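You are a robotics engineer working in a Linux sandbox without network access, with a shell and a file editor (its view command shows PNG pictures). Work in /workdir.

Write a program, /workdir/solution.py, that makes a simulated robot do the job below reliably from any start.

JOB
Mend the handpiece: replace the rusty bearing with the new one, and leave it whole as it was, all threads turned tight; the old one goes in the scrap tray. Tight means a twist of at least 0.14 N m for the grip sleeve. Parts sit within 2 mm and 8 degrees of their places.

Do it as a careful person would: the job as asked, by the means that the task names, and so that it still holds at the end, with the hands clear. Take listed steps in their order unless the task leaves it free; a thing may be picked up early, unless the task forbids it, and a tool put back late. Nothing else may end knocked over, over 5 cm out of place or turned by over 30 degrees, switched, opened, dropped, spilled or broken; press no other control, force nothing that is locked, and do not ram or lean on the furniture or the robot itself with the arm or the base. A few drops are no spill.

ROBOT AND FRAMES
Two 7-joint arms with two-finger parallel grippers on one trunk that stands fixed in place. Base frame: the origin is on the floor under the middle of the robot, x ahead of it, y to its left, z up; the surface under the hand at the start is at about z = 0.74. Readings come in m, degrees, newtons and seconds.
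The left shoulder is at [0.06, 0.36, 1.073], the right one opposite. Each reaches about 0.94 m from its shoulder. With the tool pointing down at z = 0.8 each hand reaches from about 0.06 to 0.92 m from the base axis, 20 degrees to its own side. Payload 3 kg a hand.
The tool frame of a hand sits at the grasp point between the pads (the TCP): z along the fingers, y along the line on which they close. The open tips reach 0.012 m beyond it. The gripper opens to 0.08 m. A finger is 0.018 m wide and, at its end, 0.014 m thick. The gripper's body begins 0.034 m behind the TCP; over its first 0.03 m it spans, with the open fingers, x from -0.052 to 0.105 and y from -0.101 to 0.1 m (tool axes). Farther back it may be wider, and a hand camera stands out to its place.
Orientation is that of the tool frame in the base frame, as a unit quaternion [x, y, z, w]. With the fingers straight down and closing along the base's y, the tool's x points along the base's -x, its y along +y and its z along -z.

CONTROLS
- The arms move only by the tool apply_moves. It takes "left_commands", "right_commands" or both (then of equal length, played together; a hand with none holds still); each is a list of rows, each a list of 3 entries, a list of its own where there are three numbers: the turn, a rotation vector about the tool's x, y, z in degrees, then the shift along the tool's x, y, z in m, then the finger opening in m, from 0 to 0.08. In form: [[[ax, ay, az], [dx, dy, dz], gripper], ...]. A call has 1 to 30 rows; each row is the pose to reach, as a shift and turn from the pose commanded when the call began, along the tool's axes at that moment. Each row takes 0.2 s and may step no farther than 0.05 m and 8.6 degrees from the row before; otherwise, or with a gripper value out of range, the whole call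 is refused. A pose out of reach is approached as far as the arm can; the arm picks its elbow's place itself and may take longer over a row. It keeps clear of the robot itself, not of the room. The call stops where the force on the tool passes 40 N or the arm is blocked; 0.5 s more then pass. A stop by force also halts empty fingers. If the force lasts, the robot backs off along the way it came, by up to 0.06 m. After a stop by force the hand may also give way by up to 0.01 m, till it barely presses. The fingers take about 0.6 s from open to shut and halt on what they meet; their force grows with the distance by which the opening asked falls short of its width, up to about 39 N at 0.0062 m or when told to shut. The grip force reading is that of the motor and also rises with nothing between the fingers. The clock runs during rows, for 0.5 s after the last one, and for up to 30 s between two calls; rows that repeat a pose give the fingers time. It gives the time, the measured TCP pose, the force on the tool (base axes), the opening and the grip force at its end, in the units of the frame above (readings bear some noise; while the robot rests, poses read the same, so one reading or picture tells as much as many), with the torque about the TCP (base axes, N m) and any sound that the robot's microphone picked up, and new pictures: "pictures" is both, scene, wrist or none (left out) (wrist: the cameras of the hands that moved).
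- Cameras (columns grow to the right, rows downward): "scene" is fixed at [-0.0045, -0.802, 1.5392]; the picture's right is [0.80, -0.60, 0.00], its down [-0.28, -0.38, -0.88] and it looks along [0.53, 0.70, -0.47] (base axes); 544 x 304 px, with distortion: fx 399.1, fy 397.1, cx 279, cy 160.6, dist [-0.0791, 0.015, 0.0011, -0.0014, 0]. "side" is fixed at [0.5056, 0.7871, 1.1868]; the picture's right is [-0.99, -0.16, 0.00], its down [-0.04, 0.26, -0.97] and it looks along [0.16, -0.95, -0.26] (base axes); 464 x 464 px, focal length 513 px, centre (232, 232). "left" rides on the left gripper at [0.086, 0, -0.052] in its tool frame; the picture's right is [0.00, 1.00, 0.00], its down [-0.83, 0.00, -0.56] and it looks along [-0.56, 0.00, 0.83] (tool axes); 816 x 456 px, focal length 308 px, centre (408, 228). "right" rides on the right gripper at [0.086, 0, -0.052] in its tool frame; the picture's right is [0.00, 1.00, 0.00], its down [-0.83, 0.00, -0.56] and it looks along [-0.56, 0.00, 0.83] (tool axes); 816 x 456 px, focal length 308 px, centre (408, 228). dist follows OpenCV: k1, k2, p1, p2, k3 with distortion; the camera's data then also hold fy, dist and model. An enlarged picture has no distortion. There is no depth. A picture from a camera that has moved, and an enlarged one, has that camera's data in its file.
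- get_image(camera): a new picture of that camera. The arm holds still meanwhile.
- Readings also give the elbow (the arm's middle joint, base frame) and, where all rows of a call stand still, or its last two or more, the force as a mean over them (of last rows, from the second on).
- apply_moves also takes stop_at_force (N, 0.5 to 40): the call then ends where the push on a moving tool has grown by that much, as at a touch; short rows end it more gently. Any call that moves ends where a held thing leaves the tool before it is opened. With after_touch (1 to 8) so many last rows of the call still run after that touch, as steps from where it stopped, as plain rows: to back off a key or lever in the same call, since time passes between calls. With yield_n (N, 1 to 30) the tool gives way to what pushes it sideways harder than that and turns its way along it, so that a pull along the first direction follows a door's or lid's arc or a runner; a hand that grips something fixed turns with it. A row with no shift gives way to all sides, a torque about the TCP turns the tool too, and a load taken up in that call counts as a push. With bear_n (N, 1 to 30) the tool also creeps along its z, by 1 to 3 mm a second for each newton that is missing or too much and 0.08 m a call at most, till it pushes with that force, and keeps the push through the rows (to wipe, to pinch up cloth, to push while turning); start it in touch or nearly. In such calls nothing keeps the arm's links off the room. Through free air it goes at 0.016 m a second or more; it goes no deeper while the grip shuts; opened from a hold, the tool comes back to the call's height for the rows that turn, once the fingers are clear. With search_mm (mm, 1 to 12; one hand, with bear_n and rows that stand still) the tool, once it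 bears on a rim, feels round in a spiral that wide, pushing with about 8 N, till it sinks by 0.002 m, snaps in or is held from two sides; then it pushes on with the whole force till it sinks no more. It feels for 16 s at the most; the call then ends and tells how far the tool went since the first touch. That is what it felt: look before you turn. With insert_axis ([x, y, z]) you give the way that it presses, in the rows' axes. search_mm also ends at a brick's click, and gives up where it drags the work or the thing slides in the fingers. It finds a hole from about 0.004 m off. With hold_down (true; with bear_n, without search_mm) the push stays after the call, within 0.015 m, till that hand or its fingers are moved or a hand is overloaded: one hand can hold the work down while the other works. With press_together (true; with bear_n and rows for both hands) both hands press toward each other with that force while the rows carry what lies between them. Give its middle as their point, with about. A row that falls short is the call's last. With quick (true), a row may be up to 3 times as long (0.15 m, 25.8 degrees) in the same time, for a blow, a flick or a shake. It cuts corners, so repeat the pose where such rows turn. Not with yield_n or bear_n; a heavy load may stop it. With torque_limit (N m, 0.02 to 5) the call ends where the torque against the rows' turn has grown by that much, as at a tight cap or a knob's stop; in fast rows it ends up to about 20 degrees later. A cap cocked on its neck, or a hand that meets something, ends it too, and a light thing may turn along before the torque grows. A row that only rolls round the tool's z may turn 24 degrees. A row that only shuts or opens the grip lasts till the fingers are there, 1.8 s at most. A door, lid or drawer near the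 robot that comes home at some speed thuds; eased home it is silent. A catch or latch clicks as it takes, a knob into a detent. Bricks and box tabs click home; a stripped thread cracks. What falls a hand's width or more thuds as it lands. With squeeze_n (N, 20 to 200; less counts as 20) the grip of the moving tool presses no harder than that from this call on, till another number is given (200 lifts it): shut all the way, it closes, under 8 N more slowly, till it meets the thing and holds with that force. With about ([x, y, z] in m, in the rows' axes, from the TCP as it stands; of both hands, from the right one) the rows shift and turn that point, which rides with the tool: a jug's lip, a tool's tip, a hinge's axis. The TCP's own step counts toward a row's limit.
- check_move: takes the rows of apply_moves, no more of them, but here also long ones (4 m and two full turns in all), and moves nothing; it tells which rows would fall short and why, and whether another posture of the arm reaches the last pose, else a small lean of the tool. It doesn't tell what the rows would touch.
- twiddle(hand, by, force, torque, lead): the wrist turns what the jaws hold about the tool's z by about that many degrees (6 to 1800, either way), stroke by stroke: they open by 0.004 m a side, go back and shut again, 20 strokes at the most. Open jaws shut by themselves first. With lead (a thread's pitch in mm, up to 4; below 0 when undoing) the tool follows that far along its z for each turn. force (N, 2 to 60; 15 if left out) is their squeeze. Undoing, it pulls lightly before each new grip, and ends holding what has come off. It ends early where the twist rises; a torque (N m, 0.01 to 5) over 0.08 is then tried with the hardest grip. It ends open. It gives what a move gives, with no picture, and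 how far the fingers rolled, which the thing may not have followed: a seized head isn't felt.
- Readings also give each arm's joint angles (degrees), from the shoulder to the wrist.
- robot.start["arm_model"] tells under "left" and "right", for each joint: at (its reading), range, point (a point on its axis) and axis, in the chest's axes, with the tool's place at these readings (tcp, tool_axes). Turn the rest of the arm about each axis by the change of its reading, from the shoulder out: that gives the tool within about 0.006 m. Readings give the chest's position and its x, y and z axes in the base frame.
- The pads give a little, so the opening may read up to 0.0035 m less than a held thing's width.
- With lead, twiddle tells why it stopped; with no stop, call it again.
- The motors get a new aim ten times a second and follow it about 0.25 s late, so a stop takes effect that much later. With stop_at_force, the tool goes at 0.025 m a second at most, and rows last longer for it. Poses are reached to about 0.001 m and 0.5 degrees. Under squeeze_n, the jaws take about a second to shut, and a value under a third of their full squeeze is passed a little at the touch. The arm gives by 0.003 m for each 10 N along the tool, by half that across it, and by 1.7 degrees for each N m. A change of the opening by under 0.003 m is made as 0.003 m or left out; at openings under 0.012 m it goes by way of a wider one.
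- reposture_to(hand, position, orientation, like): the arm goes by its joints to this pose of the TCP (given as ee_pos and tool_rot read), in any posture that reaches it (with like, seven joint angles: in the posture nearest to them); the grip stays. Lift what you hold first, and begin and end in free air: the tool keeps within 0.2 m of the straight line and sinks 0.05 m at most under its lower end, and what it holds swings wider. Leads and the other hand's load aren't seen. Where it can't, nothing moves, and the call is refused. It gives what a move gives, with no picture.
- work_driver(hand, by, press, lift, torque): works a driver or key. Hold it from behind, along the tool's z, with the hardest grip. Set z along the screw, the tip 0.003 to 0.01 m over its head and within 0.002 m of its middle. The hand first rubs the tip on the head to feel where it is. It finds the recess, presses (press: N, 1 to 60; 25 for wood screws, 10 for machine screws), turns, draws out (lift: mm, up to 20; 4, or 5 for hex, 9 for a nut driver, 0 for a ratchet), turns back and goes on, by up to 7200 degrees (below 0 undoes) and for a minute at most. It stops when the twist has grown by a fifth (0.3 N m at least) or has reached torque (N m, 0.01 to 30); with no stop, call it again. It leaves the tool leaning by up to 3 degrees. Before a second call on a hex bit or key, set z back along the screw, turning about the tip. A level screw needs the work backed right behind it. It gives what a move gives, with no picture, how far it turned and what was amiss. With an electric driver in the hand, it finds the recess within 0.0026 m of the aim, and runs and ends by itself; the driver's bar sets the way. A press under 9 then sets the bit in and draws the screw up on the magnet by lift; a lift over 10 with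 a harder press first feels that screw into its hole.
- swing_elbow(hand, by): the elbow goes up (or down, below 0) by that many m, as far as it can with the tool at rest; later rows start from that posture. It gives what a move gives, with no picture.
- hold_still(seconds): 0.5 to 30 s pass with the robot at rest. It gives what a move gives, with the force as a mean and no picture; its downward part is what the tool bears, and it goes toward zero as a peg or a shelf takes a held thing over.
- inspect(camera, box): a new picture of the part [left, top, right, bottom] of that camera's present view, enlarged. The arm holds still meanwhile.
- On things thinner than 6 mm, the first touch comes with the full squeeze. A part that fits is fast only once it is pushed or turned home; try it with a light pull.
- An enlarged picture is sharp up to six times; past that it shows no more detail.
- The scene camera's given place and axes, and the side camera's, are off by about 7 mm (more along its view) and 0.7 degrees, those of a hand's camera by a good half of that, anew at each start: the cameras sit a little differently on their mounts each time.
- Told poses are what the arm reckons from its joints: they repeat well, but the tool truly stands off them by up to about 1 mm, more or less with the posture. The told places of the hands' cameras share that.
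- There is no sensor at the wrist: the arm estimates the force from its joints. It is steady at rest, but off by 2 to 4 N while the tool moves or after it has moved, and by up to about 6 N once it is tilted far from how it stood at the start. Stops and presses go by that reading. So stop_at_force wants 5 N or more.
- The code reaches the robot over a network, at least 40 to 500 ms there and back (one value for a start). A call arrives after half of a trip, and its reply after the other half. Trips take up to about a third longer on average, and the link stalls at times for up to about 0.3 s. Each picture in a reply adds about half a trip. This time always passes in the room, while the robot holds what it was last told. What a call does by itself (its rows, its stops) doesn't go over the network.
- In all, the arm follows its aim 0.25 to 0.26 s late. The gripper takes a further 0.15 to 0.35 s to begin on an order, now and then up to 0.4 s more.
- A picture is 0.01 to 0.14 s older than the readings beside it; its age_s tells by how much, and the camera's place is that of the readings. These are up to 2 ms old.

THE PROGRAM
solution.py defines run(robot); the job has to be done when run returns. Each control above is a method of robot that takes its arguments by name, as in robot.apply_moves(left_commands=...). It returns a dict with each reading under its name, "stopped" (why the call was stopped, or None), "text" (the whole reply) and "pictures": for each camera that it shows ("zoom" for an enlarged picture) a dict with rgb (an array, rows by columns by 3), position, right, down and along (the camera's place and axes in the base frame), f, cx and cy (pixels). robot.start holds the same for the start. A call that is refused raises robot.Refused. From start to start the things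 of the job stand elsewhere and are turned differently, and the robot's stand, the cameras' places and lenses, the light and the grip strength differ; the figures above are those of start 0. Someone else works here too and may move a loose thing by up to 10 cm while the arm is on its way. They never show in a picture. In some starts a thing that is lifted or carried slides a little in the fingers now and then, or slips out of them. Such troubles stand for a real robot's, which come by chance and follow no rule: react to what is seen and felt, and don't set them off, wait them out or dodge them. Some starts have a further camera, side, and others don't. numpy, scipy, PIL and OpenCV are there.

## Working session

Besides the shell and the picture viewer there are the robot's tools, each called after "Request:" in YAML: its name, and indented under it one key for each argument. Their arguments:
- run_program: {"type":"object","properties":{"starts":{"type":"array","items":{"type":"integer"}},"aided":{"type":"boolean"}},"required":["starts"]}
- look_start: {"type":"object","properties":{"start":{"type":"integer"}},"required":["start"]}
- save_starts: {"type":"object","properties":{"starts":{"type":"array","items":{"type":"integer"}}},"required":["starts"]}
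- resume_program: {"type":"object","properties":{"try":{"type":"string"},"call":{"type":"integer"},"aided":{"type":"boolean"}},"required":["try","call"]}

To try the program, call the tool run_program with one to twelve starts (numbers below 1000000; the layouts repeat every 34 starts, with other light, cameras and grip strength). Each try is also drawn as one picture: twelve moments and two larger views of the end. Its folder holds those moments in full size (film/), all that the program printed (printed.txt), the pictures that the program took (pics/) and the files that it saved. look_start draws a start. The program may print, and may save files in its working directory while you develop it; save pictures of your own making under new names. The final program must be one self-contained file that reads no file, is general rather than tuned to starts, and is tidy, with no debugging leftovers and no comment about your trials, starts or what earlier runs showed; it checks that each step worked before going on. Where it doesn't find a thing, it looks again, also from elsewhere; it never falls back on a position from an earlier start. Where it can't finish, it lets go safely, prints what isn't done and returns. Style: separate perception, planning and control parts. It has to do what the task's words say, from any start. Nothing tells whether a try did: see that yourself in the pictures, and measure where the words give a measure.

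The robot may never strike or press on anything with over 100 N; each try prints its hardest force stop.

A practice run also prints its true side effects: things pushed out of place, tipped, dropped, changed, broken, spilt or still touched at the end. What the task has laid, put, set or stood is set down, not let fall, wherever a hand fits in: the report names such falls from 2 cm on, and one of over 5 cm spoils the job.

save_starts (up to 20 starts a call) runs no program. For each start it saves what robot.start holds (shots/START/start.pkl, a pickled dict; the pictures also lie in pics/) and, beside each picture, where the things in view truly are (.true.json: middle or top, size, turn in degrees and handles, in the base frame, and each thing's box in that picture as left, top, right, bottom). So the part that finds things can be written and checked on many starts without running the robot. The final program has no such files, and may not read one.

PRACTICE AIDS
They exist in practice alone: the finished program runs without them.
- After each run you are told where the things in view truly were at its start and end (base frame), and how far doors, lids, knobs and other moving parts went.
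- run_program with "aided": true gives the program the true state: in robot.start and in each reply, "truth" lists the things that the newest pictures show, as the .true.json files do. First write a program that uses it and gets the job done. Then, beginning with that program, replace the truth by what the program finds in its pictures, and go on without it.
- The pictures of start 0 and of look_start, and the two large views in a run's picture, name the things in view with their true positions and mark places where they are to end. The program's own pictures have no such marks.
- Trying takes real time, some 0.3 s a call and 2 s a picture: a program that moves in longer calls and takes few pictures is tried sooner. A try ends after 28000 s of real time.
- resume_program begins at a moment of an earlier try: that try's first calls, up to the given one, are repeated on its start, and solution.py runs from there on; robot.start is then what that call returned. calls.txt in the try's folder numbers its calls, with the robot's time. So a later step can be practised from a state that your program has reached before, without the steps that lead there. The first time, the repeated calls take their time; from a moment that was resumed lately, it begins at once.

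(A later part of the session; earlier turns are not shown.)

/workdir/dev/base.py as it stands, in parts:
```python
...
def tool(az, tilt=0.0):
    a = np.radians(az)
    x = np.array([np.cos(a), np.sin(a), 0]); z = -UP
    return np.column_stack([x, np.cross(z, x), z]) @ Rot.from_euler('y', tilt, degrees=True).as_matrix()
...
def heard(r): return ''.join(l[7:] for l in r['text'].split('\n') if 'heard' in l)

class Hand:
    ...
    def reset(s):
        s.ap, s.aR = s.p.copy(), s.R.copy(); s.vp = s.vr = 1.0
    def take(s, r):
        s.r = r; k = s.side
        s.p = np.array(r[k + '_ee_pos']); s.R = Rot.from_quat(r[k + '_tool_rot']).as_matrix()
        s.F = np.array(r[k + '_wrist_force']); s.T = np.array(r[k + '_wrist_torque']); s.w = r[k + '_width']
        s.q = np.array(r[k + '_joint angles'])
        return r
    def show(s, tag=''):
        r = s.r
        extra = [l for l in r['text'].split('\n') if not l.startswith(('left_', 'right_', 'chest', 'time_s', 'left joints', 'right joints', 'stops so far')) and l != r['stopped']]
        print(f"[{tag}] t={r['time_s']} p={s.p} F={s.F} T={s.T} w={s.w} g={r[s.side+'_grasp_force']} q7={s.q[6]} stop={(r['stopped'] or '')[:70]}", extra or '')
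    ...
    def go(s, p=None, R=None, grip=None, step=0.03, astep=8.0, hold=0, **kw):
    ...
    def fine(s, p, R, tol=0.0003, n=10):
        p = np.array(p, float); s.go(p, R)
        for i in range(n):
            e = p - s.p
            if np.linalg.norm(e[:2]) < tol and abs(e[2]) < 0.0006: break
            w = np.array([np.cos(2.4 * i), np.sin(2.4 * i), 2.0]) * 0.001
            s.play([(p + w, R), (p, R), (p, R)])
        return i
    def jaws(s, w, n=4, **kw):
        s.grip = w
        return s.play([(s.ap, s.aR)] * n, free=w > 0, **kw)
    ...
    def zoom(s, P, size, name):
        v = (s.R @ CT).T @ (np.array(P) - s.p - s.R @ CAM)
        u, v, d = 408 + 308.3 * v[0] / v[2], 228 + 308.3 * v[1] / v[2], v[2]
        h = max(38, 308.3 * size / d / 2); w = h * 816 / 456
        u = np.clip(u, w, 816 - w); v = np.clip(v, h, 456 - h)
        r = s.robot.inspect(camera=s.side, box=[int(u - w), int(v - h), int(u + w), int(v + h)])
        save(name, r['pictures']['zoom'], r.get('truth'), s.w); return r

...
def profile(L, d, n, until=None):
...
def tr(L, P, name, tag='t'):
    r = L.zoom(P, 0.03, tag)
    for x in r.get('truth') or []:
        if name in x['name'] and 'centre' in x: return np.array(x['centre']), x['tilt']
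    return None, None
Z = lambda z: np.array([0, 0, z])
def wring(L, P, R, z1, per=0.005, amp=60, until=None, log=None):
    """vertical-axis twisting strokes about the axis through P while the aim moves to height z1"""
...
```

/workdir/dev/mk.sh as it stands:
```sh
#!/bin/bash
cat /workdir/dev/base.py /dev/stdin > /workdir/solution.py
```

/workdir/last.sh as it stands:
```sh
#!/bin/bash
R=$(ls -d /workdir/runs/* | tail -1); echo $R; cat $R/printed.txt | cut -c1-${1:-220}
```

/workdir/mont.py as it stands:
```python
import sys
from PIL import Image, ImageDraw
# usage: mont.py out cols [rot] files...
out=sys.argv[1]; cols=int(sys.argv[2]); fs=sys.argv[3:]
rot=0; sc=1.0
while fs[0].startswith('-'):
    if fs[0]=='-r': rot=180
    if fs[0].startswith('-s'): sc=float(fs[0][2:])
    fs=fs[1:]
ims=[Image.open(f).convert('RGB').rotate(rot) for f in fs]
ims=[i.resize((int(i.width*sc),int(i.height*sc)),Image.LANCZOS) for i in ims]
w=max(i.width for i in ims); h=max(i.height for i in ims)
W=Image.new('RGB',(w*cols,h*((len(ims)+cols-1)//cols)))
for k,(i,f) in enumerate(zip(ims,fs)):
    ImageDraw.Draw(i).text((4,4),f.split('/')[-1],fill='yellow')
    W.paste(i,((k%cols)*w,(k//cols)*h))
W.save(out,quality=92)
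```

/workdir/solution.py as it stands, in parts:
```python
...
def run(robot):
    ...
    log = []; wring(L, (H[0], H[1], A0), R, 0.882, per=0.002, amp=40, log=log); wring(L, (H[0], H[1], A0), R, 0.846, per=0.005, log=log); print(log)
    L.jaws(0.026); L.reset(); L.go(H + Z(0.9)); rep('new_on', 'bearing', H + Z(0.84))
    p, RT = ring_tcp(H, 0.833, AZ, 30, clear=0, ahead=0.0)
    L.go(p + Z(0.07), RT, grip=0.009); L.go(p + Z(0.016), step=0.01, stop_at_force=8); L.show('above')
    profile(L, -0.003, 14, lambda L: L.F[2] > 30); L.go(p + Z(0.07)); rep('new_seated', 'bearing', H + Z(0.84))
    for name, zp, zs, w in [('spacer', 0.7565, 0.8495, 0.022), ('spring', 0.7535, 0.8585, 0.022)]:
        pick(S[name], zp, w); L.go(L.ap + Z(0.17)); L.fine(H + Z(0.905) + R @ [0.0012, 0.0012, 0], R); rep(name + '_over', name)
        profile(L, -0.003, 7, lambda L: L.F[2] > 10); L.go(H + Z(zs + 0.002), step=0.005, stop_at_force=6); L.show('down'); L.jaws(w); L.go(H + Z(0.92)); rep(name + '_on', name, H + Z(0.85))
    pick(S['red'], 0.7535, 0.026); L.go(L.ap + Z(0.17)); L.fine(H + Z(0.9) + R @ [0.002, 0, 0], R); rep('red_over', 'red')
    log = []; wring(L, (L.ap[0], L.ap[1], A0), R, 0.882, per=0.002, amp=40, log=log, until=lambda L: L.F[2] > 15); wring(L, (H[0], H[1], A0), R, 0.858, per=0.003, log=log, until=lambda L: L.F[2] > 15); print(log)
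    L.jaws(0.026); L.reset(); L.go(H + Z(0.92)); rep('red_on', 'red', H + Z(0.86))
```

View /workdir/v/a.jpg

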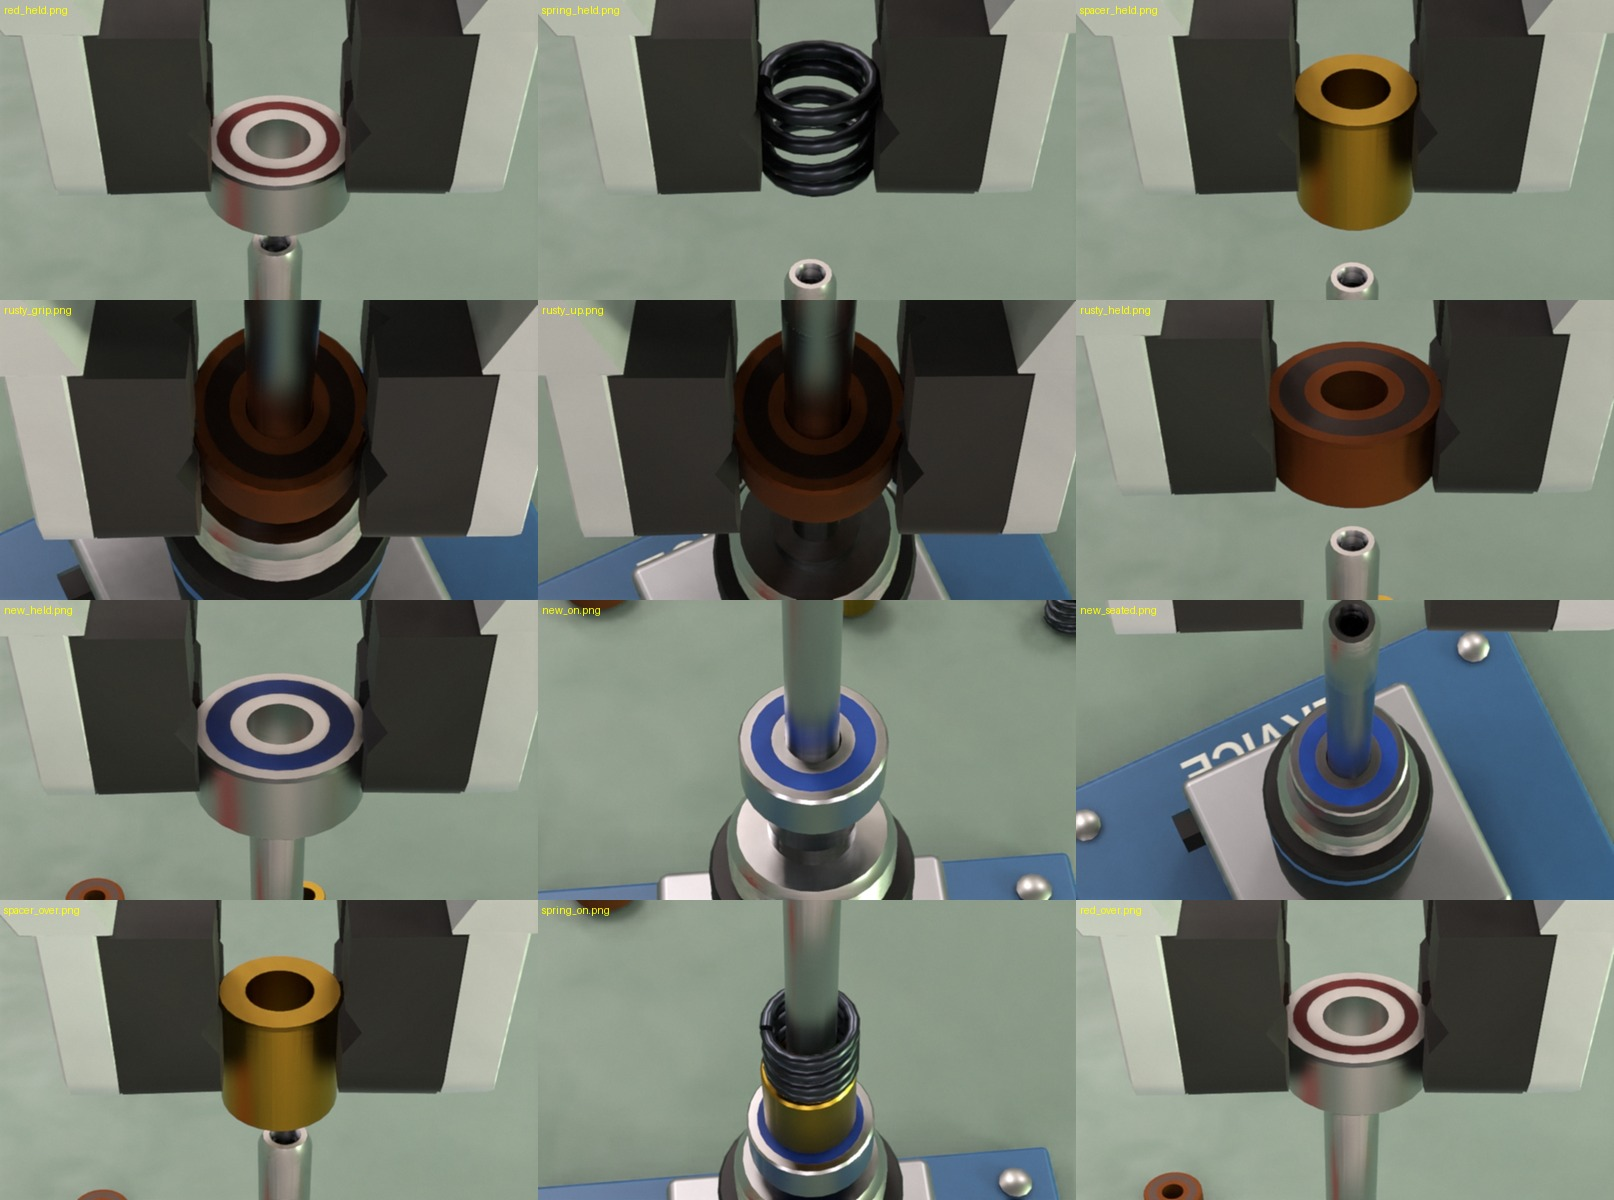

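```bash
cd /workdir && dev/mk.sh <<'E'
def run(robot):
    L = Hand(robot, 'left')
    H = np.array([0.69, 0.07, 0]); AZ = np.degrees(np.arctan2(H[1] - 0.36, H[0] - 0.06))
    def rep(tag, name, P=None):
        c, t = tr(L, L.p - Z(0.01) if P is None else P, name, tag); print(tag, c, t, 'hand', L.p, L.F, L.w, L.r['stopped']); return c
    R = tool(AZ + 20); A0 = Z(0)
    def pick(Q, z, w, top=0.92):
        L.go(Q + Z(top), R, grip=w); L.go(Q + Z(z + 0.003), step=0.015); L.fine(Q + Z(z), R, n=3); L.jaws(0, 6, squeeze_n=200)
    pick(H + [-0.1, 0.12, 0], 0.7535, 0.026); L.go(L.ap + Z(0.17)); L.fine(H + Z(0.9), R); rep('red_over', 'red')
    log = []; wring(L, (L.ap[0], L.ap[1], A0), R, 0.882, per=0.002, amp=40, log=log, until=lambda L: L.F[2] > 15); wring(L, (L.ap[0], L.ap[1], A0), R, 0.859, per=0.002, log=log, until=lambda L: L.F[2] > 15); print(log)
    L.jaws(0.026); L.reset(); L.go(H + Z(0.92)); rep('red_on', 'red', H + Z(0.86))
    pick(np.array([0.661, 0.3, 0]), 0.7745, 0.045); L.go(L.ap + Z(0.16)); L.fine(H + Z(0.925) + R @ [0.001, 0.001, 0], R); rep('sleeve_over', 'sleeve', L.p - Z(0.025))
    L.go(L.ap - Z(0.028), step=0.004, stop_at_force=8); L.show('a')
    profile(L, -0.004, 14, lambda L: L.F[2] > 6)
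    rep('sleeve_touch', 'sleeve', L.p - Z(0.025))
    for k in range(4):
        L.take(robot.twiddle(hand='left', by=1800, force=30, lead=1.0, torque=0.2)); L.reset(); L.show('tw')
        rep('sleeve_tw%d' % k, 'sleeve', L.p - Z(0.025))
        if 'twist' in L.r['text']: break
E
```

```text
(no output)
```

Request:
resume_program:
  try: "023_start16"
  call: 241
  aided: true

```text
start 16: the program ran to its end; ended at 645 s after 52 calls; force stops 3, the hardest at 60 N; side effects: none; picture: runs/024_start16/film.png
truly, at the start (base frame, m): bearing middle [0.802, 0.06, 0.743], turned 31.0 degrees; grip sleeve middle [0.69, 0.07, 0.842], turned -90.0 degrees; nose cone middle [0.69, 0.07, 0.877], turned -90.0 degrees; grinding bur middle [0.69, 0.07, 0.892], turned -90.0 degrees; scrap tray top [0.727, -0.107, 0.744], turned -97.0 degrees; scrap tray middle [0.727, -0.107, 0.751], turned -97.0 degrees
truly, at the end (base frame, m): bearing middle [0.802, 0.06, 0.743], turned 31.0 degrees; brass spacer middle [0.58, 0.141, 0.746], turned -79.0 degrees; preload spring middle [0.58, 0.141, 0.757], turned -82.0 degrees; grip sleeve middle [0.69, 0.07, 0.842], turned 92.0 degrees; nose cone middle [0.58, 0.3, 0.753], turned -91.0 degrees; scrap tray top [0.727, -0.107, 0.744], turned -97.0 degrees; scrap tray middle [0.727, -0.107, 0.751], turned -97.0 degrees; bur block middle [0.77, 0.27, 0.75], turned -90.0 degrees; leaflet middle [0.961, 0.062, 0.873], turned -83.0 degrees
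red_over [0.69 0.07 0.89] 0 hand [0.6902 0.0698 0.9   ] [ 1.6 -1.  -1. ] 0.013 None
['895.3/896.0:-0,-1,-1', '893.0/892.0:-0,-0,3', '889.6/888.0:-0,0,4', '887.1/884.0:-2,1,7', '885.2/882.0:2,-2,6', 'end 884.6:-1,1,6 w 0.0130 ', '881.0/878.0:-1,-0,7', '876.8/874.0:0,-1,6', '872.9/870.0:-1,0,6', '869.0/866.0:-2,0,7', '865.1/862.0:-2,-1,7', '861.2/859.0:0,1,4', 'end 860.3:1,-0,3 w 0.0130 ']
red_on [0.69  0.07  0.851] 0 hand [0.6901 0.0701 0.92  ] [ 1.1 -1.2  0.3] 0.026 None
sleeve_over [0.69  0.069 0.917] 0 hand [0.6909 0.069  0.9253] [ 1.5  0.4 -1.5] 0.0257 None
[a] t=545.5 p=[0.6904 0.0686 0.8971] F=[ 0.5  0.5 -0.6] T=[0.07 0.14 0.08] w=0.0257 g=31.2 q7=-131.3 stop= 
   893.2:1,-0,0 889.3:0,-0,-2 885.0:0,0,-1 880.6:1,-0,-2 877.5:0,0,0 873.5:0,-0,-0 869.0:0,-1,-1 865.3:-0,0,-0 861.3:1,0,-1 856.8:0,-1,-1 853.0:-0,-0,-2 853.0:-2,2,7 0.0257 None
sleeve_touch [0.69  0.07  0.845] 0 hand [0.6908 0.0696 0.853 ] [-1.5  2.4  6.9] 0.0257 None
[tw] t=619.2 p=[0.6907 0.0689 0.8521] F=[ 1.  -0.7 -0.5] T=[0.1  0.24 0.14] w=0.0407 g=0.1 q7=-197.4 stop= ['fingers rolled: 960.0', 'strokes: 6']
sleeve_tw0 [0.69  0.07  0.842] 0 hand [0.6907 0.0689 0.8521] [ 1.  -0.7 -0.5] 0.0407 None
[tw] t=645.1 p=[0.6891 0.0695 0.8532] F=[ 0.9  0.3 -0.8] T=[0.06 0.22 0.01] w=0.0407 g=0.1 q7=-115.1 stop=the twist at the wrist rose to the torque asked for ['fingers rolled: 125.0', 'strokes: 3', 'stopped: the twist at the wrist rose to the torque asked for']
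sleeve_tw1 [0.69  0.07  0.842] 0 hand [0.6891 0.0695 0.8532] [ 0.9  0.3 -0.8] 0.0407 the twist at the wrist rose to the torque asked for
```

```bash
cd /workdir && ./last.sh 520 | head -8
```

```text
/workdir/runs/024_start16
red_over [0.69 0.07 0.89] 0 hand [0.6902 0.0698 0.9   ] [ 1.6 -1.  -1. ] 0.013 None
['895.3/896.0:-0,-1,-1', '893.0/892.0:-0,-0,3', '889.6/888.0:-0,0,4', '887.1/884.0:-2,1,7', '885.2/882.0:2,-2,6', 'end 884.6:-1,1,6 w 0.0130 ', '881.0/878.0:-1,-0,7', '876.8/874.0:0,-1,6', '872.9/870.0:-1,0,6', '869.0/866.0:-2,0,7', '865.1/862.0:-2,-1,7', '861.2/859.0:0,1,4', 'end 860.3:1,-0,3 w 0.0130 ']
red_on [0.69  0.07  0.851] 0 hand [0.6901 0.0701 0.92  ] [ 1.1 -1.2  0.3] 0.026 None
sleeve_over [0.69  0.069 0.917] 0 hand [0.6909 0.069  0.9253] [ 1.5  0.4 -1.5] 0.0257 None
[a] t=545.5 p=[0.6904 0.0686 0.8971] F=[ 0.5  0.5 -0.6] T=[0.07 0.14 0.08] w=0.0257 g=31.2 q7=-131.3 stop= 
   893.2:1,-0,0 889.3:0,-0,-2 885.0:0,0,-1 880.6:1,-0,-2 877.5:0,0,0 873.5:0,-0,-0 869.0:0,-1,-1 865.3:-0,0,-0 861.3:1,0,-1 856.8:0,-1,-1 853.0:-0,-0,-2 853.0:-2,2,7 0.0257 None
sleeve_touch [0.69  0.07  0.845] 0 hand [0.6908 0.0696 0.853 ] [-1.5  2.4  6.9] 0.0257 None
```

```bash
cd /workdir && dev/mk.sh <<'E'
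def run(robot):
    L, Rr = Hand(robot, 'left'), Hand(robot, 'right')
    H = np.array([0.69, 0.07, 0]); B = H + [0.08, 0.2, 0]
    Rr.go([0.45, -0.4, 1.1])
    def rep(tag, name, P=None):
        r = L.zoom(L.p - Z(0.02) if P is None else P, 0.04, tag)
        print(tag, [(x['centre'], x['yaw'], x['tilt']) for x in r['truth'] if name in x['name'] and 'centre' in x], 'hand', L.p, L.F, L.w, L.r['stopped'])
    R = tool(180)
    L.go(H + Z(0.96), R, grip=0.02); L.go(H + Z(0.915), step=0.01); L.fine(H + Z(0.911), R); L.jaws(0, 6, squeeze_n=200); rep('bur_grip', 'grinding')
    P0 = L.p * [1, 1, 0]
    def out():
        profile(L, 0.002, 8, lambda L: 'pop' in heard(L.r)); L.go(P0 + Z(0.945), R, step=0.004, free=False)
    out(); rep('bur_out', 'grinding')
    for d in [(0, 0), (0.0007, 0), (0, 0.0007), (-0.0012, 0), (0, -0.0012)]:
        L.fine(P0 + [d[0], d[1], 0.937], R); print(d, (L.p - P0) * 1e3)
        profile(L, -0.002, 22, lambda L: L.F[2] > 14); rep('bur_in', 'grinding'); out()
    for d in [(0.0015, 0), (0, 0.001), (0.0007, 0)]:
        L.go(B + Z(0.945)); L.fine(B + [d[0], d[1], 0.808], R); print(d, (L.p - B) * 1e3)
        profile(L, -0.002, 12, lambda L: L.F[2] > 5); rep('bur_blk', 'grinding')
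    L.jaws(0.02); L.go(L.ap + Z(0.16))
    L.go(H + Z(0.94), R, grip=0.04); L.go(H + Z(0.88), step=0.01); L.fine(H + Z(0.877), R); L.jaws(0, 6); P0 = L.p * [1, 1, 0]
    def out():
        profile(L, 0.002, 12, lambda L: 'pop' in heard(L.r)); L.go(P0 + Z(0.905), R, step=0.004, free=False)
    out()
    for d in [(0, 0), (0.001, 0), (0, 0.001), (-0.0018, 0)]:
        L.fine(P0 + [d[0], d[1], 0.898], R); print(d, (L.p - P0) * 1e3)
        profile(L, -0.002, 22, lambda L: L.F[2] > 25); rep('cone_in', 'cone'); out()
    Q = H + [-0.11, 0.15, 0]
    L.go(Q + Z(0.91)); L.go(Q + Z(0.762)); L.go(Q + Z(0.748), step=0.002, stop_at_force=6); L.jaws(0.04); L.go(Q + Z(0.92))
    L.go(H + Z(0.92), R, grip=0.045); L.go(H + Z(0.853), step=0.01); L.fine(H + Z(0.8505), R)
    def tw(**k):
        L.take(robot.twiddle(hand='left', **k)); L.reset(); L.grip = min(L.w, 0.08); L.show(str(k)); rep('sl', 'sleeve')
    rep('sl', 'sleeve')
    tw(by=-150, force=30, lead=-1.0)
    for T in (0.1, 0.14, 0.2, 0.25, 0.3, 0.4, 0.6, 1.0):
        tw(by=360, force=30, lead=1.0, torque=T)
E
```

```text
(no output)
```

Request:
run_program:
  starts: [16]
  aided: true

```text
start 16: the program ran to its end; ended at 583 s after 388 calls; force stops 0; side effects: none; picture: runs/025_start16/film.png
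truly, at the start (base frame, m): bearing middle [0.802, 0.06, 0.743], turned 31.0 degrees; grip sleeve middle [0.69, 0.07, 0.842], turned -90.0 degrees; nose cone middle [0.69, 0.07, 0.877], turned -90.0 degrees; grinding bur middle [0.69, 0.07, 0.892], turned -90.0 degrees; scrap tray top [0.727, -0.107, 0.744], turned -97.0 degrees; scrap tray middle [0.727, -0.107, 0.751], turned -97.0 degrees
truly, at the end (base frame, m): bearing middle [0.802, 0.06, 0.743], turned 31.0 degrees; grip sleeve middle [0.69, 0.07, 0.842], turned -90.0 degrees; nose cone middle [0.58, 0.22, 0.753], turned -93.0 degrees; grinding bur middle [0.772, 0.269, 0.769], turned -104.0 degrees; scrap tray top [0.727, -0.107, 0.744], turned -97.0 degrees; scrap tray middle [0.727, -0.107, 0.751], turned -97.0 degrees; bur block middle [0.771, 0.27, 0.75], turned -90.0 degrees; leaflet middle [0.961, 0.062, 0.873], turned -83.0 degrees
 'stopped: the twist at the wrist rose to the torque asked for']
sl [([0.69, 0.07, 0.842], -83.0, 0)] hand [0.6904 0.0691 0.8504] [ 0.3 -0.3 -0.9] 0.0381 the twist at the wrist rose to the torque asked for
[{'by': 360, 'force': 30, 'lead': 1.0, 'torque': 0.25}] t=489.1 p=[0.6903 0.0692 0.8505] F=[ 0.6 -0.9 -0.1] T=[0.09 0.23 0.15] w=0.0381 g=0.0 q7=-33.5 stop=the twist at the wrist rose to the torque asked for ['fingers rolled: 1.0', 'strokes: 2', 'stopped: the twist at the wrist rose to the torque asked for']
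sl [([0.69, 0.07, 0.842], -90.0, 0)] hand [0.6903 0.0692 0.8505] [ 0.6 -0.9 -0.1] 0.0381 the twist at the wrist rose to the torque asked for
[{'by': 360, 'force': 30, 'lead': 1.0, 'torque': 0.3}] t=501.1 p=[0.6903 0.0689 0.8509] F=[-0.1 -0.1 -0.5] T=[0.   0.11 0.14] w=0.0382 g=0.1 q7=-34.7 stop=the twist at the wrist rose to the torque asked for ['fingers rolled: 2.0', 'strokes: 2', 'stopped: the twist at the wrist rose to the torque asked for']
sl [([0.69, 0.07, 0.842], -90.0, 0)] hand [0.6903 0.0689 0.8509] [-0.1 -0.1 -0.5] 0.0382 the twist at the wrist rose to the torque asked for
[{'by': 360, 'force': 30, 'lead': 1.0, 'torque': 0.4}] t=513.1 p=[0.6904 0.0684 0.8512] F=[ 1.3 -0.5 -0.6] T=[0.07 0.18 0.02] w=0.0384 g=0.0 q7=-36.1 stop=the twist at the wrist rose to the torque asked for ['fingers rolled: 1.0', 'strokes: 2', 'stopped: the twist at the wrist rose to the torque asked for']
sl [([0.69, 0.07, 0.842], -90.0, 0)] hand [0.6904 0.0684 0.8512] [ 1.3 -0.5 -0.6] 0.0384 the twist at the wrist rose to the torque asked for
[{'by': 360, 'force': 30, 'lead': 1.0, 'torque': 0.6}] t=543.5 p=[0.6903 0.0697 0.8545] F=[ 1.6  0.2 -1.3] T=[-0.09  0.1   0.08] w=0.038 g=0.1 q7=-129.1 stop=it turns too hard, or the strokes slip, at about 0.58 N m ['fingers rolled: 241.0', 'strokes: 4', 'stopped: it turns too hard, or the strokes slip, at about 0.58 N m']
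sl [([0.69, 0.07, 0.842], -90.0, 0)] hand [0.6903 0.0697 0.8545] [ 1.6  0.2 -1.3] 0.038 it turns too hard, or the strokes slip, at about 0.58 N m
[{'by': 360, 'force': 30, 'lead': 1.0, 'torque': 1.0}] t=582.7 p=[0.6915 0.0628 0.8632] F=[ 0.5 -1.6 -0.5] T=[0.11 0.24 0.01] w=0.0389 g=0.0 q7=-209.4 stop=it turns too hard, or the strokes slip, at about 0.42 N m ['fingers rolled: 278.0', 'strokes: 5', 'stopped: it turns too hard, or the strokes slip, at about 0.42 N m']
sl [([0.69, 0.07, 0.842], -90.0, 0)] hand [0.6915 0.0628 0.8632] [ 0.5 -1.6 -0.5] 0.0389 it turns too hard, or the strokes slip, at about 0.42 N m
```

```bash
cd /workdir && ./last.sh 420 | head -62
```

```text
/workdir/runs/025_start16
bur_grip [([0.69, 0.07, 0.892], -90.0, 0)] hand [0.6899 0.0696 0.9112] [ 0.7 -2.3 -1.3] 0.0049 None
   911.2:1,-2,-6 915.5:2,-2,-0pop 0.0049 None
bur_out [([0.69, 0.07, 0.926], -91.0, 0)] hand [0.6901 0.0702 0.9453] [ 1.  -1.6 -0.4] 0.0049 None
(0, 0) [ -0.1   0.1 937.4]
   935.2:1,0,0 932.8:1,-0,-0 930.8:1,-2,-1 928.6:1,-2,-0 927.4:0,-0,-1 925.0:2,-2,-0 922.8:1,-2,-0 920.7:1,-0,0 918.8:0,-0,-1 917.3:0,-1,-1 915.2:-0,-1,-1 913.3:-0,-2,0 912.5:-0,-2,3 912.4:-2,-1,6 912.3:-2,-0,9 911.3:-1,0,11snap 911.3:-1,-0,14 0.0049 None
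bur_in [([0.691, 0.07, 0.892], -96.0, 1)] hand [0.6908 0.0697 0.9113] [-0.9 -0.1 14.4] 0.0049 None
   911.2:-0,-0,11 911.1:2,-2,7 911.1:1,-2,4 911.1:1,-1,0 911.1:0,-1,-4 911.1:0,-1,-10 918.5:3,-2,-2pop 0.0052 None
(0.0007, 0) [  0.5   0.  936.8]
   934.7:0,-1,0 933.1:0,-1,-1 931.1:1,-1,-1 928.9:1,-1,-0 926.6:-0,-0,-0 924.7:0,-3,-1 923.7:1,-2,0 921.1:1,0,-1 918.9:0,-1,-1 916.9:0,-1,-0 914.7:0,-1,-1 912.9:2,-0,-0 912.4:-0,-0,3 912.2:-1,0,5 912.1:-2,1,9 911.3:-3,1,10snap 911.3:-5,1,14 911.2:-6,2,16 0.0051 None
bur_in [([0.691, 0.07, 0.892], -105.0, 1)] hand [0.691  0.0693 0.9112] [-6.2  2.1 16.5] 0.0051 None
   911.2:-5,2,14 911.1:-4,1,10 911.1:-2,0,6 911.1:-1,-0,3 911.1:0,-1,-0 911.1:1,-2,-6 911.2:1,-2,-11 918.0:2,-1,0pop 0.0052 None
(0, 0.0007) [ -0.2   0.7 936.9]
   934.8:1,-1,0 932.8:0,-2,0 930.9:1,-1,-0 928.6:2,-1,-1 927.6:1,-0,-0 924.9:0,-1,-0 923.4:2,-1,1 921.3:0,-0,0 919.3:1,-0,-0 917.4:1,-2,0 915.4:0,-1,-1 913.4:1,-1,1 911.9:1,-1,2 911.8:1,-1,5 911.7:1,-2,8 910.7:0,-1,10snap 910.7:-2,0,14 910.9:-2,0,17 0.0051 None
bur_in [([0.69, 0.07, 0.892], -106.0, 1)] hand [0.691  0.0693 0.9109] [-2.5  0.2 16.7] 0.0051 None
   910.8:-2,-0,14 910.8:-0,-1,10 910.8:1,-1,7 910.8:2,-2,3 910.7:3,-3,0 910.7:2,-2,-5 910.7:2,-2,-11 918.4:2,-1,0pop 0.0052 None
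(-0.0012, 0) [ -1.4   0.1 936.8]
   934.9:0,0,1 932.8:1,-0,0 932.7:1,-0,3 932.7:-0,0,7 926.4:1,1,-1 925.3:1,-1,-0 923.2:1,0,-1 921.0:0,-1,-1 919.1:1,-1,-1 917.0:1,-1,-1 914.9:0,-1,-1 912.9:2,-0,-1 911.7:0,-1,2 911.6:-0,0,6 911.5:0,-0,8 910.4:0,-1,7snap 910.3:-0,-1,12 910.7:-1,1,14 0.0051 None
bur_in [([0.69, 0.07, 0.892], -106.0, 1)] hand [0.6899 0.0693 0.9107] [-0.7  0.6 14.4] 0.0051 None
   910.6:-0,0,13 910.5:1,0,10 910.5:2,-0,6 910.5:3,-1,1 910.5:4,-2,-1 910.4:6,-2,-4 910.4:5,-2,-7 910.4:7,-3,-13 0.0051 None
(0, -0.0012) [ -0.1  -1.  936.6]
   934.6:2,-1,-1 932.5:0,-0,-0 931.3:1,-0,0 929.2:1,-1,0 926.8:0,-1,-0 924.8:1,-1,0 923.2:1,1,0 920.8:1,-1,-0 918.9:1,-1,0 916.9:-0,-2,-1 914.8:1,1,0 913.0:1,-1,0 911.6:2,0,2 911.4:-0,0,5 911.4:-1,0,7 910.3:-1,2,9snap 910.2:-2,4,13 910.2:-3,5,16 0.0052 None
bur_in [([0.69, 0.069, 0.892], -110.0, 1)] hand [0.6905 0.0688 0.9102] [-3.1  4.7 15.8] 0.0052 None
   910.1:-2,4,12 910.1:-1,3,9 910.1:-0,3,6 910.1:1,2,2 910.1:2,2,-1 910.1:2,0,-6 910.1:1,2,-11 921.1:2,1,1pop 0.0053 None
(0.0015, 0) [  1.5  -0.1 807.8]
   805.6:1,-1,0 803.8:1,-1,-1 802.3:1,-1,1 802.3:0,-1,4 802.3:-1,-1,8 0.0051 None
bur_blk [([0.772, 0.27, 0.784], -104.0, 0)] hand [0.7723 0.2702 0.8023] [-0.9 -1.1  7.5] 0.0051 None
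(0, 0.001) [ -0.2   1.1 808.1]
   806.1:1,-1,-1 804.3:0,-1,-2 802.1:1,-2,-0 802.1:0,-2,3 802.1:-1,-2,6 0.0051 None
bur_blk [([0.771, 0.271, 0.784], -104.0, 0)] hand [0.7707 0.2713 0.8021] [-1.2 -1.7  6.2] 0.0051 None
(0.0007, 0) [  0.5   0.2 808.6]
   806.3:1,-2,-2 805.5:2,-1,2 805.4:1,-1,5 805.4:1,-1,8 0.0 None
bur_blk [([0.771, 0.27, 0.769], -104.0, 1)] hand [0.7726 0.2699 0.8054] [ 1.  -0.8  7.8] 0.0 None
   877.1:2,-2,-6 877.1:2,-2,-12 882.6:-0,-1,-0pop 0.0224 None
(0, 0) [ -0.1  -0.2 897.8]
   895.6:1,0,-2 893.8:2,-0,-0 891.5:1,-1,-0 889.4:1,0,-1 887.2:1,-2,-0 886.2:1,-2,-1 883.7:0,-2,-1 881.3:1,-1,-0 880.0:1,-2,0 878.2:1,-1,0 878.1:-0,-0,3 878.1:-2,0,7 878.0:-3,1,10 878.0:-5,2,14 877.9:-3,1,17 877.8:-5,2,20 876.3:-7,2,20snap 876.2:-10,4,24 876.2:-12,5,28 0.0222 None
cone_in [([0.69, 0.07, 0.877], -90.0, 0)] hand [0.6906 0.0697 0.8762] [-11.7   4.9  27.5] 0.0222 None
   876.1:-11,5,26 876.1:-9,4,20 876.1:-8,3,17 876.1:-6,2,13 876.2:-5,1,11 876.2:-3,1,8 876.2:-2,0,4 876.2:-0,-0,1 876.2:1,-1,-3 876.3:1,-1,-9 876.3:1,-2,-15 876.3:1,-2,-20 0.0222 None
(0.001, 0) [  1.1   0.2 897.6]
   895.5:0,-1,-0 893.2:1,-1,-2 891.9:1,-1,-1 889.8:2,-0,-1 887.8:1,-0,0 885.9:1,-1,-1 883.9:1,-0,-1 881.9:1,-0,-0 879.9:-1,-0,0 877.8:-1,-1,-0 877.3:-1,-1,3 877.3:-3,-0,7 877.3:-4,0,9 877.3:-5,1,13 877.2:-7,2,16 877.2:-8,3,20 877.1:-10,4,23 876.2:-13,5,26snap 0.0222 None
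cone_in [([0.69, 0.07, 0.877], -90.0, 1)] hand [0.6909 0.0696 0.8762] [-12.9   5.3  25.5] 0.0222 None
   876.2:-10,4,21 876.2:-9,3,20 876.2:-7,3,16 876.3:-6,2,12 876.3:-4,1,9 876.3:-2,0,6 876.3:-0,-1,2 876.3:1,-1,-2 876.4:1,-2,-8 876.4:1,-2,-14 879.4:4,-3,-0pop 0.0222 None
(0, 0.001) [ -0.1   1.1 897.9]
   895.7:1,-0,1 893.8:2,-1,0 891.7:0,-0,0 889.9:1,-1,1 887.8:1,-0,-1 885.8:1,-1,-1 883.7:0,-0,-0 882.2:1,-2,-0 880.6:2,-1,-0 880.1:3,-2,2 877.5:2,-5,1 877.4:2,-4,4 877.3:0,-4,7 877.3:-0,-2,11 877.3:-2,-2,14 877.3:-1,-2,17 877.2:-2,-1,21 876.1:-7,-1,25snap 876.1:-10,1,28 0.0222 None
cone_in [([0.69, 0.07, 0.877], -90.0, 0)] hand [0.6911 0.0696 0.8761] [-10.    1.1  27.5] 0.0222 None
   876.0:-8,0,24 876.0:-4,-2,20 876.1:-5,-1,17 876.1:-4,-2,13 876.1:-2,-3,10 876.1:1,-3,6 876.2:1,-3,5 876.2:2,-5,1 876.2:3,-6,-2 876.2:5,-7,-6 876.2:7,-7,-9 876.2:8,-8,-13 0.0222 None
(-0.0018, 0) [ -1.8   0.2 897.7]
   895.8:0,-1,0 894.0:1,-2,-1 891.9:0,-1,0 889.8:0,-1,-0 887.8:0,0,-1 885.9:-0,-0,-1 884.3:1,-1,1 883.4:2,-2,3 882.6:4,-2,4 880.1:5,-0,2 877.5:8,-3,1 877.4:7,-2,4 877.3:6,-2,7 877.2:4,-1,11 877.1:3,-0,14 877.0:2,0,18 876.1:1,2,20snap 876.1:-2,3,23 876.0:-3,4,28 0.0222 None
cone_in [([0.69, 0.07, 0.877], -91.0, 0)] hand [0.6913 0.0695 0.876 ] [-3.4  4.  28.1] 0.0222 None
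   876.1:-2,3,24 876.1:-1,3,20 876.1:1,2,16 876.1:2,1,13 876.1:4,0,9 876.2:6,-0,6 876.2:8,-2,2 876.2:10,-2,-1 876.2:11,-3,-5 876.2:13,-4,-9 876.2:14,-5,-12 876.2:16,-6,-15 0.0221 None
sl [([0.69, 0.07, 0.842], -90.0, 0)] hand [0.69   0.0698 0.85  ] [-0.2 -0.4 -1.1] 0.0451 None
[{'by': -150, 'force': 30, 'lead': -1.0}] t=435.9 p=[0.69   0.0694 0.8505] F=[-0.5  0.  -0.2] T=[-0.05  0.01  0.19] w=0.0398 g=0.1 q7=55.6 stop= ['fingers rolled: -150.0', 'strokes: 3']
sl [([0.69, 0.07, 0.843], 60.0, 0)] hand [0.69   0.0694 0.8505] [-0.5  0.  -0.2] 0.0398 None
[{'by': 360, 'force': 30, 'lead': 1.0, 'torque': 0.1}] t=452.5 p=[0.6905 0.0693 0.8502] F=[ 1.  -0.8 -0.8] T=[0.05 0.25 0.12] w=0.0391 g=0.0 q7=-9.4 stop=the twist at the wrist rose to the torque asked for ['fingers rolled: 124.0', 'strokes: 3', 'stopped: the twist at the wrist rose to the torque asked for']
sl [([0.69, 0.07, 0.842], -74.0, 0)] hand [0.6905 0.0693 0.8502] [ 1.  -0.8 -0.8] 0.0391 the twist at the wrist rose to the torque asked for
[{'by': 360, 'force': 30, 'lead': 1.0, 'torque': 0.14}] t=464.8 p=[0.6904 0.0692 0.8503] F=[-0.2 -1.7 -0.3] T=[0.12 0.1  0.01] w=0.0391 g=0.1 q7=-19.4 stop=the twist at the wrist rose to the torque asked for ['fingers rolled: 11.0', 'strokes: 2', 'stopped: the twist at the wrist rose to the torque asked for']
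sl [([0.69, 0.07, 0.842], -76.0, 0)] hand [0.6904 0.0692 0.8503] [-0.2 -1.7 -0.3] 0.0391 the twist at the wrist rose to the torque asked for
[{'by': 360, 'force': 30, 'lead': 1.0, 'torque': 0.2}] t=476.9 p=[0.6904 0.0691 0.8504] F=[ 0.3 -0.3 -0.9] T=[-0.06  0.17 -0.05] w=0.0381 g=0.1 q7=-26.2 stop=the twist at the wrist rose to the torque asked for ['fingers rolled: 2.0', 'strokes: 2', 'stopped: the twist at the wrist rose to the torque asked for']
sl [([0.69, 0.07, 0.842], -83.0, 0)] hand [0.6904 0.0691 0.8504] [ 0.3 -0.3 -0.9] 0.0381 the twist at the wrist rose to the torque asked for
[{'by': 360, 'force': 30, 'lead': 1.0, 'torque': 0.25}] t=489.1 p=[0.6903 0.0692 0.8505] F=[ 0.6 -0.9 -0.1] T=[0.09 0.23 0.15] w=0.0381 g=0.0 q7=-33.5 stop=the twist at the wrist rose to the torque asked for ['fingers rolled: 1.0', 'strokes: 2', 'stopped: the twist at the wrist rose to the torque asked for']
sl [([0.69, 0.07, 0.842], -90.0, 0)] hand [0.6903 0.0692 0.8505] [ 0.6 -0.9 -0.1] 0.0381 the twist at the wrist rose to the torque asked for
[{'by': 360, 'force': 30, 'lead': 1.0, 'torque': 0.3}] t=501.1 p=[0.6903 0.0689 0.8509] F=[-0.1 -0.1 -0.5] T=[0.   0.11 0.14] w=0.0382 g=0.1 q7=-34.7 stop=the twist at the wrist rose to the torque asked for ['fingers rolled: 2.0', 'strokes: 2', 'stopped: the twist at the wrist rose to the torque asked for']
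```

```bash
cd /workdir && python3 - <<'E'
import pickle,json,numpy as np
from scipy.spatial.transform import Rotation as Rot
np.set_printoptions(precision=3,suppress=True,linewidth=200)
for i in range(0,34):
    s=pickle.load(open(f'shots/{i}/start.pkl','rb'))
    o=[]
    for c in ['left','right']:
        p=s['pictures'][c]; R=Rot.from_quat(s[c+'_tool_rot']).as_matrix()
        o.append('%s %s %s f%.0f %s %s'%(np.array(s[c+'_ee_pos']).round(2),R.T@(p['position']-s[c+'_ee_pos']),R.T@p['along'],p['f'],p['rgb'].shape[:2],p.get('dist','')))
    if i<12 or 'dist' in s['pictures']['left']: print(i,' | '.join(o),'side' in s['pictures'],s['chest position'][2])
T=json.load(open('shots/28/pics/000_scene.true.json'))
print([t for t in (T if isinstance(T,list) else T['things']) if 'leaf' in t['name']])
print(open('runs/023_start16/red_held.json').read()[:600])
E
cat runs/023_start16/pics/*_zoom.json | head -40 | tr -d ' \n' | cut -c1-500
```

```text
0 [0.52 0.24 1.14] [ 0.086  0.    -0.052] [-0.563  0.002  0.826] f308 (456, 816)  | [ 0.65 -0.22  1.16] [ 0.086 -0.    -0.052] [-0.563  0.002  0.826] f308 (456, 816)  True 1.0729
1 [0.6  0.17 1.17] [ 0.086  0.    -0.052] [-0.562 -0.     0.827] f308 (456, 816)  | [ 0.58 -0.33  1.18] [ 0.086  0.001 -0.053] [-0.562  0.     0.828] f308 (456, 816)  True 1.073
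2 [0.6  0.32 1.13] [ 0.087  0.    -0.053] [-0.563  0.     0.826] f308 (456, 816)  | [ 0.59 -0.13  1.19] [ 0.087  0.    -0.053] [-0.563  0.     0.826] f308 (456, 816)  True 1.0729
3 [0.46 0.3  1.14] [ 0.086  0.    -0.052] [-0.564 -0.001  0.826] f308 (456, 816)  | [ 0.57 -0.11  1.11] [ 0.086  0.001 -0.053] [-0.564  0.     0.826] f308 (456, 816)  True 1.073
4 [0.56 0.25 1.16] [ 0.087  0.    -0.052] [-0.562 -0.001  0.827] f308 (456, 816)  | [ 0.54 -0.16  1.2 ] [ 0.088  0.    -0.052] [-0.562 -0.     0.827] f308 (456, 816)  True 1.0731
5 [0.46 0.29 1.1 ] [ 0.087 -0.    -0.052] [-0.563  0.001  0.827] f308 (456, 816)  | [ 0.64 -0.15  1.1 ] [ 0.087 -0.001 -0.053] [-0.562  0.001  0.827] f308 (456, 816)  True 1.073
6 [0.52 0.24 1.2 ] [ 0.087 -0.    -0.052] [-0.562  0.001  0.827] f308 (456, 816)  | [ 0.52 -0.18  1.17] [ 0.087 -0.001 -0.053] [-0.562  0.002  0.827] f308 (456, 816)  True 1.0728
7 [0.47 0.33 1.2 ] [ 0.086  0.    -0.053] [-0.561 -0.001  0.828] f308 (456, 816)  | [ 0.62 -0.14  1.16] [ 0.086  0.001 -0.053] [-0.562 -0.002  0.827] f308 (456, 816)  True 1.0729
8 [0.52 0.41 1.12] [ 0.086  0.001 -0.052] [-0.563  0.     0.826] f308 (456, 816)  | [ 0.6  -0.1   1.15] [ 0.087  0.001 -0.052] [-0.563  0.     0.826] f308 (456, 816)  True 1.073
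9 [0.56 0.25 1.17] [ 0.086  0.    -0.052] [-0.563  0.002  0.826] f308 (456, 816)  | [ 0.47 -0.21  1.19] [ 0.086  0.001 -0.053] [-0.562  0.     0.827] f308 (456, 816)  True 1.0729
10 [0.52 0.2  1.15] [ 0.087  0.    -0.052] [-0.562  0.001  0.827] f308 (456, 816)  | [ 0.6  -0.3   1.13] [ 0.087  0.001 -0.053] [-0.562  0.002  0.827] f308 (456, 816)  True 1.0728
11 [0.63 0.22 1.17] [ 0.087  0.001 -0.052] [-0.562  0.     0.827] f308 (456, 816)  | [ 0.57 -0.26  1.13] [ 0.087  0.001 -0.053] [-0.562  0.     0.827] f308 (456, 816)  True 1.0732
[{'name': 'leaflet', 'centre': [0.381, 0.015, 0.873], 'size': [0.42, 0.193, 0.265], 'yaw': 89.0, 'tilt': 0, 'foot_top_z': [0.74, 1.005], 'box': [77, 77, 246, 269]}]
{"position": [0.7763, 0.063, 0.9572], "right": [-0.0858, -0.9963, 0.002], "down": [-0.8236, 0.0721, 0.5625], "along": [-0.5606, 0.0466, -0.8268], "f": 1511.5, "cx": 412.9, "cy": -318.7, "age_s": 0.039, "truth": [{"name": "bearing", "centre": [0.802, 0.06, 0.743], "size": [0.017, 0.017, 0.007], "yaw": 31.0, "tilt": 0, "foot_top_z": [0.74, 0.747]}, {"name": "brass spacer", "centre": [0.69, 0.07, 0.839], "size": [0.012, 0.012, 0.012], "yaw": -90.0, "tilt": 0, "foot_top_z": [0.833, 0.845]}, {"name": "preload spring", "centre": [0.69, 0.07, 0.85], "size": [0.012, 0.012, 0.01], "yaw": -90.0, "tilt":
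{"position":[0.7763,0.063,0.9572],"right":[-0.0858,-0.9963,0.002],"down":[-0.8236,0.0721,0.5625],"along":[-0.5606,0.0466,-0.8268],"f":1511.5,"cx":412.9,"cy":-318.7,"age_s":0.039}{"position":[0.7767,0.0636,0.9622],"right":[-0.079,-0.9969,-0.0008],"down":[-0.8236,0.0649,0.5634],"along":[-0.5617,0.0452,-0.8262],"f":1506.3,"cx":410.4,"cy":-316.8,"age_s":0.037}{"position":[0.7763,0.0632,0.9623],"right":[-0.079,-0.9969,-0.0005],"down":[-0.8235,0.065,0.5637],"along":[-0.5619,0.045,-0.826],"f":1506.3,"c
```

```bash
cd /workdir && python3 mont.py v/a.jpg 3 -r -s0.66 shots/{1,4,8,22,28,13}/pics/000_left.png shots/{1,4,8,22,28,13}/pics/000_right.png
```

```text
(no output)
```

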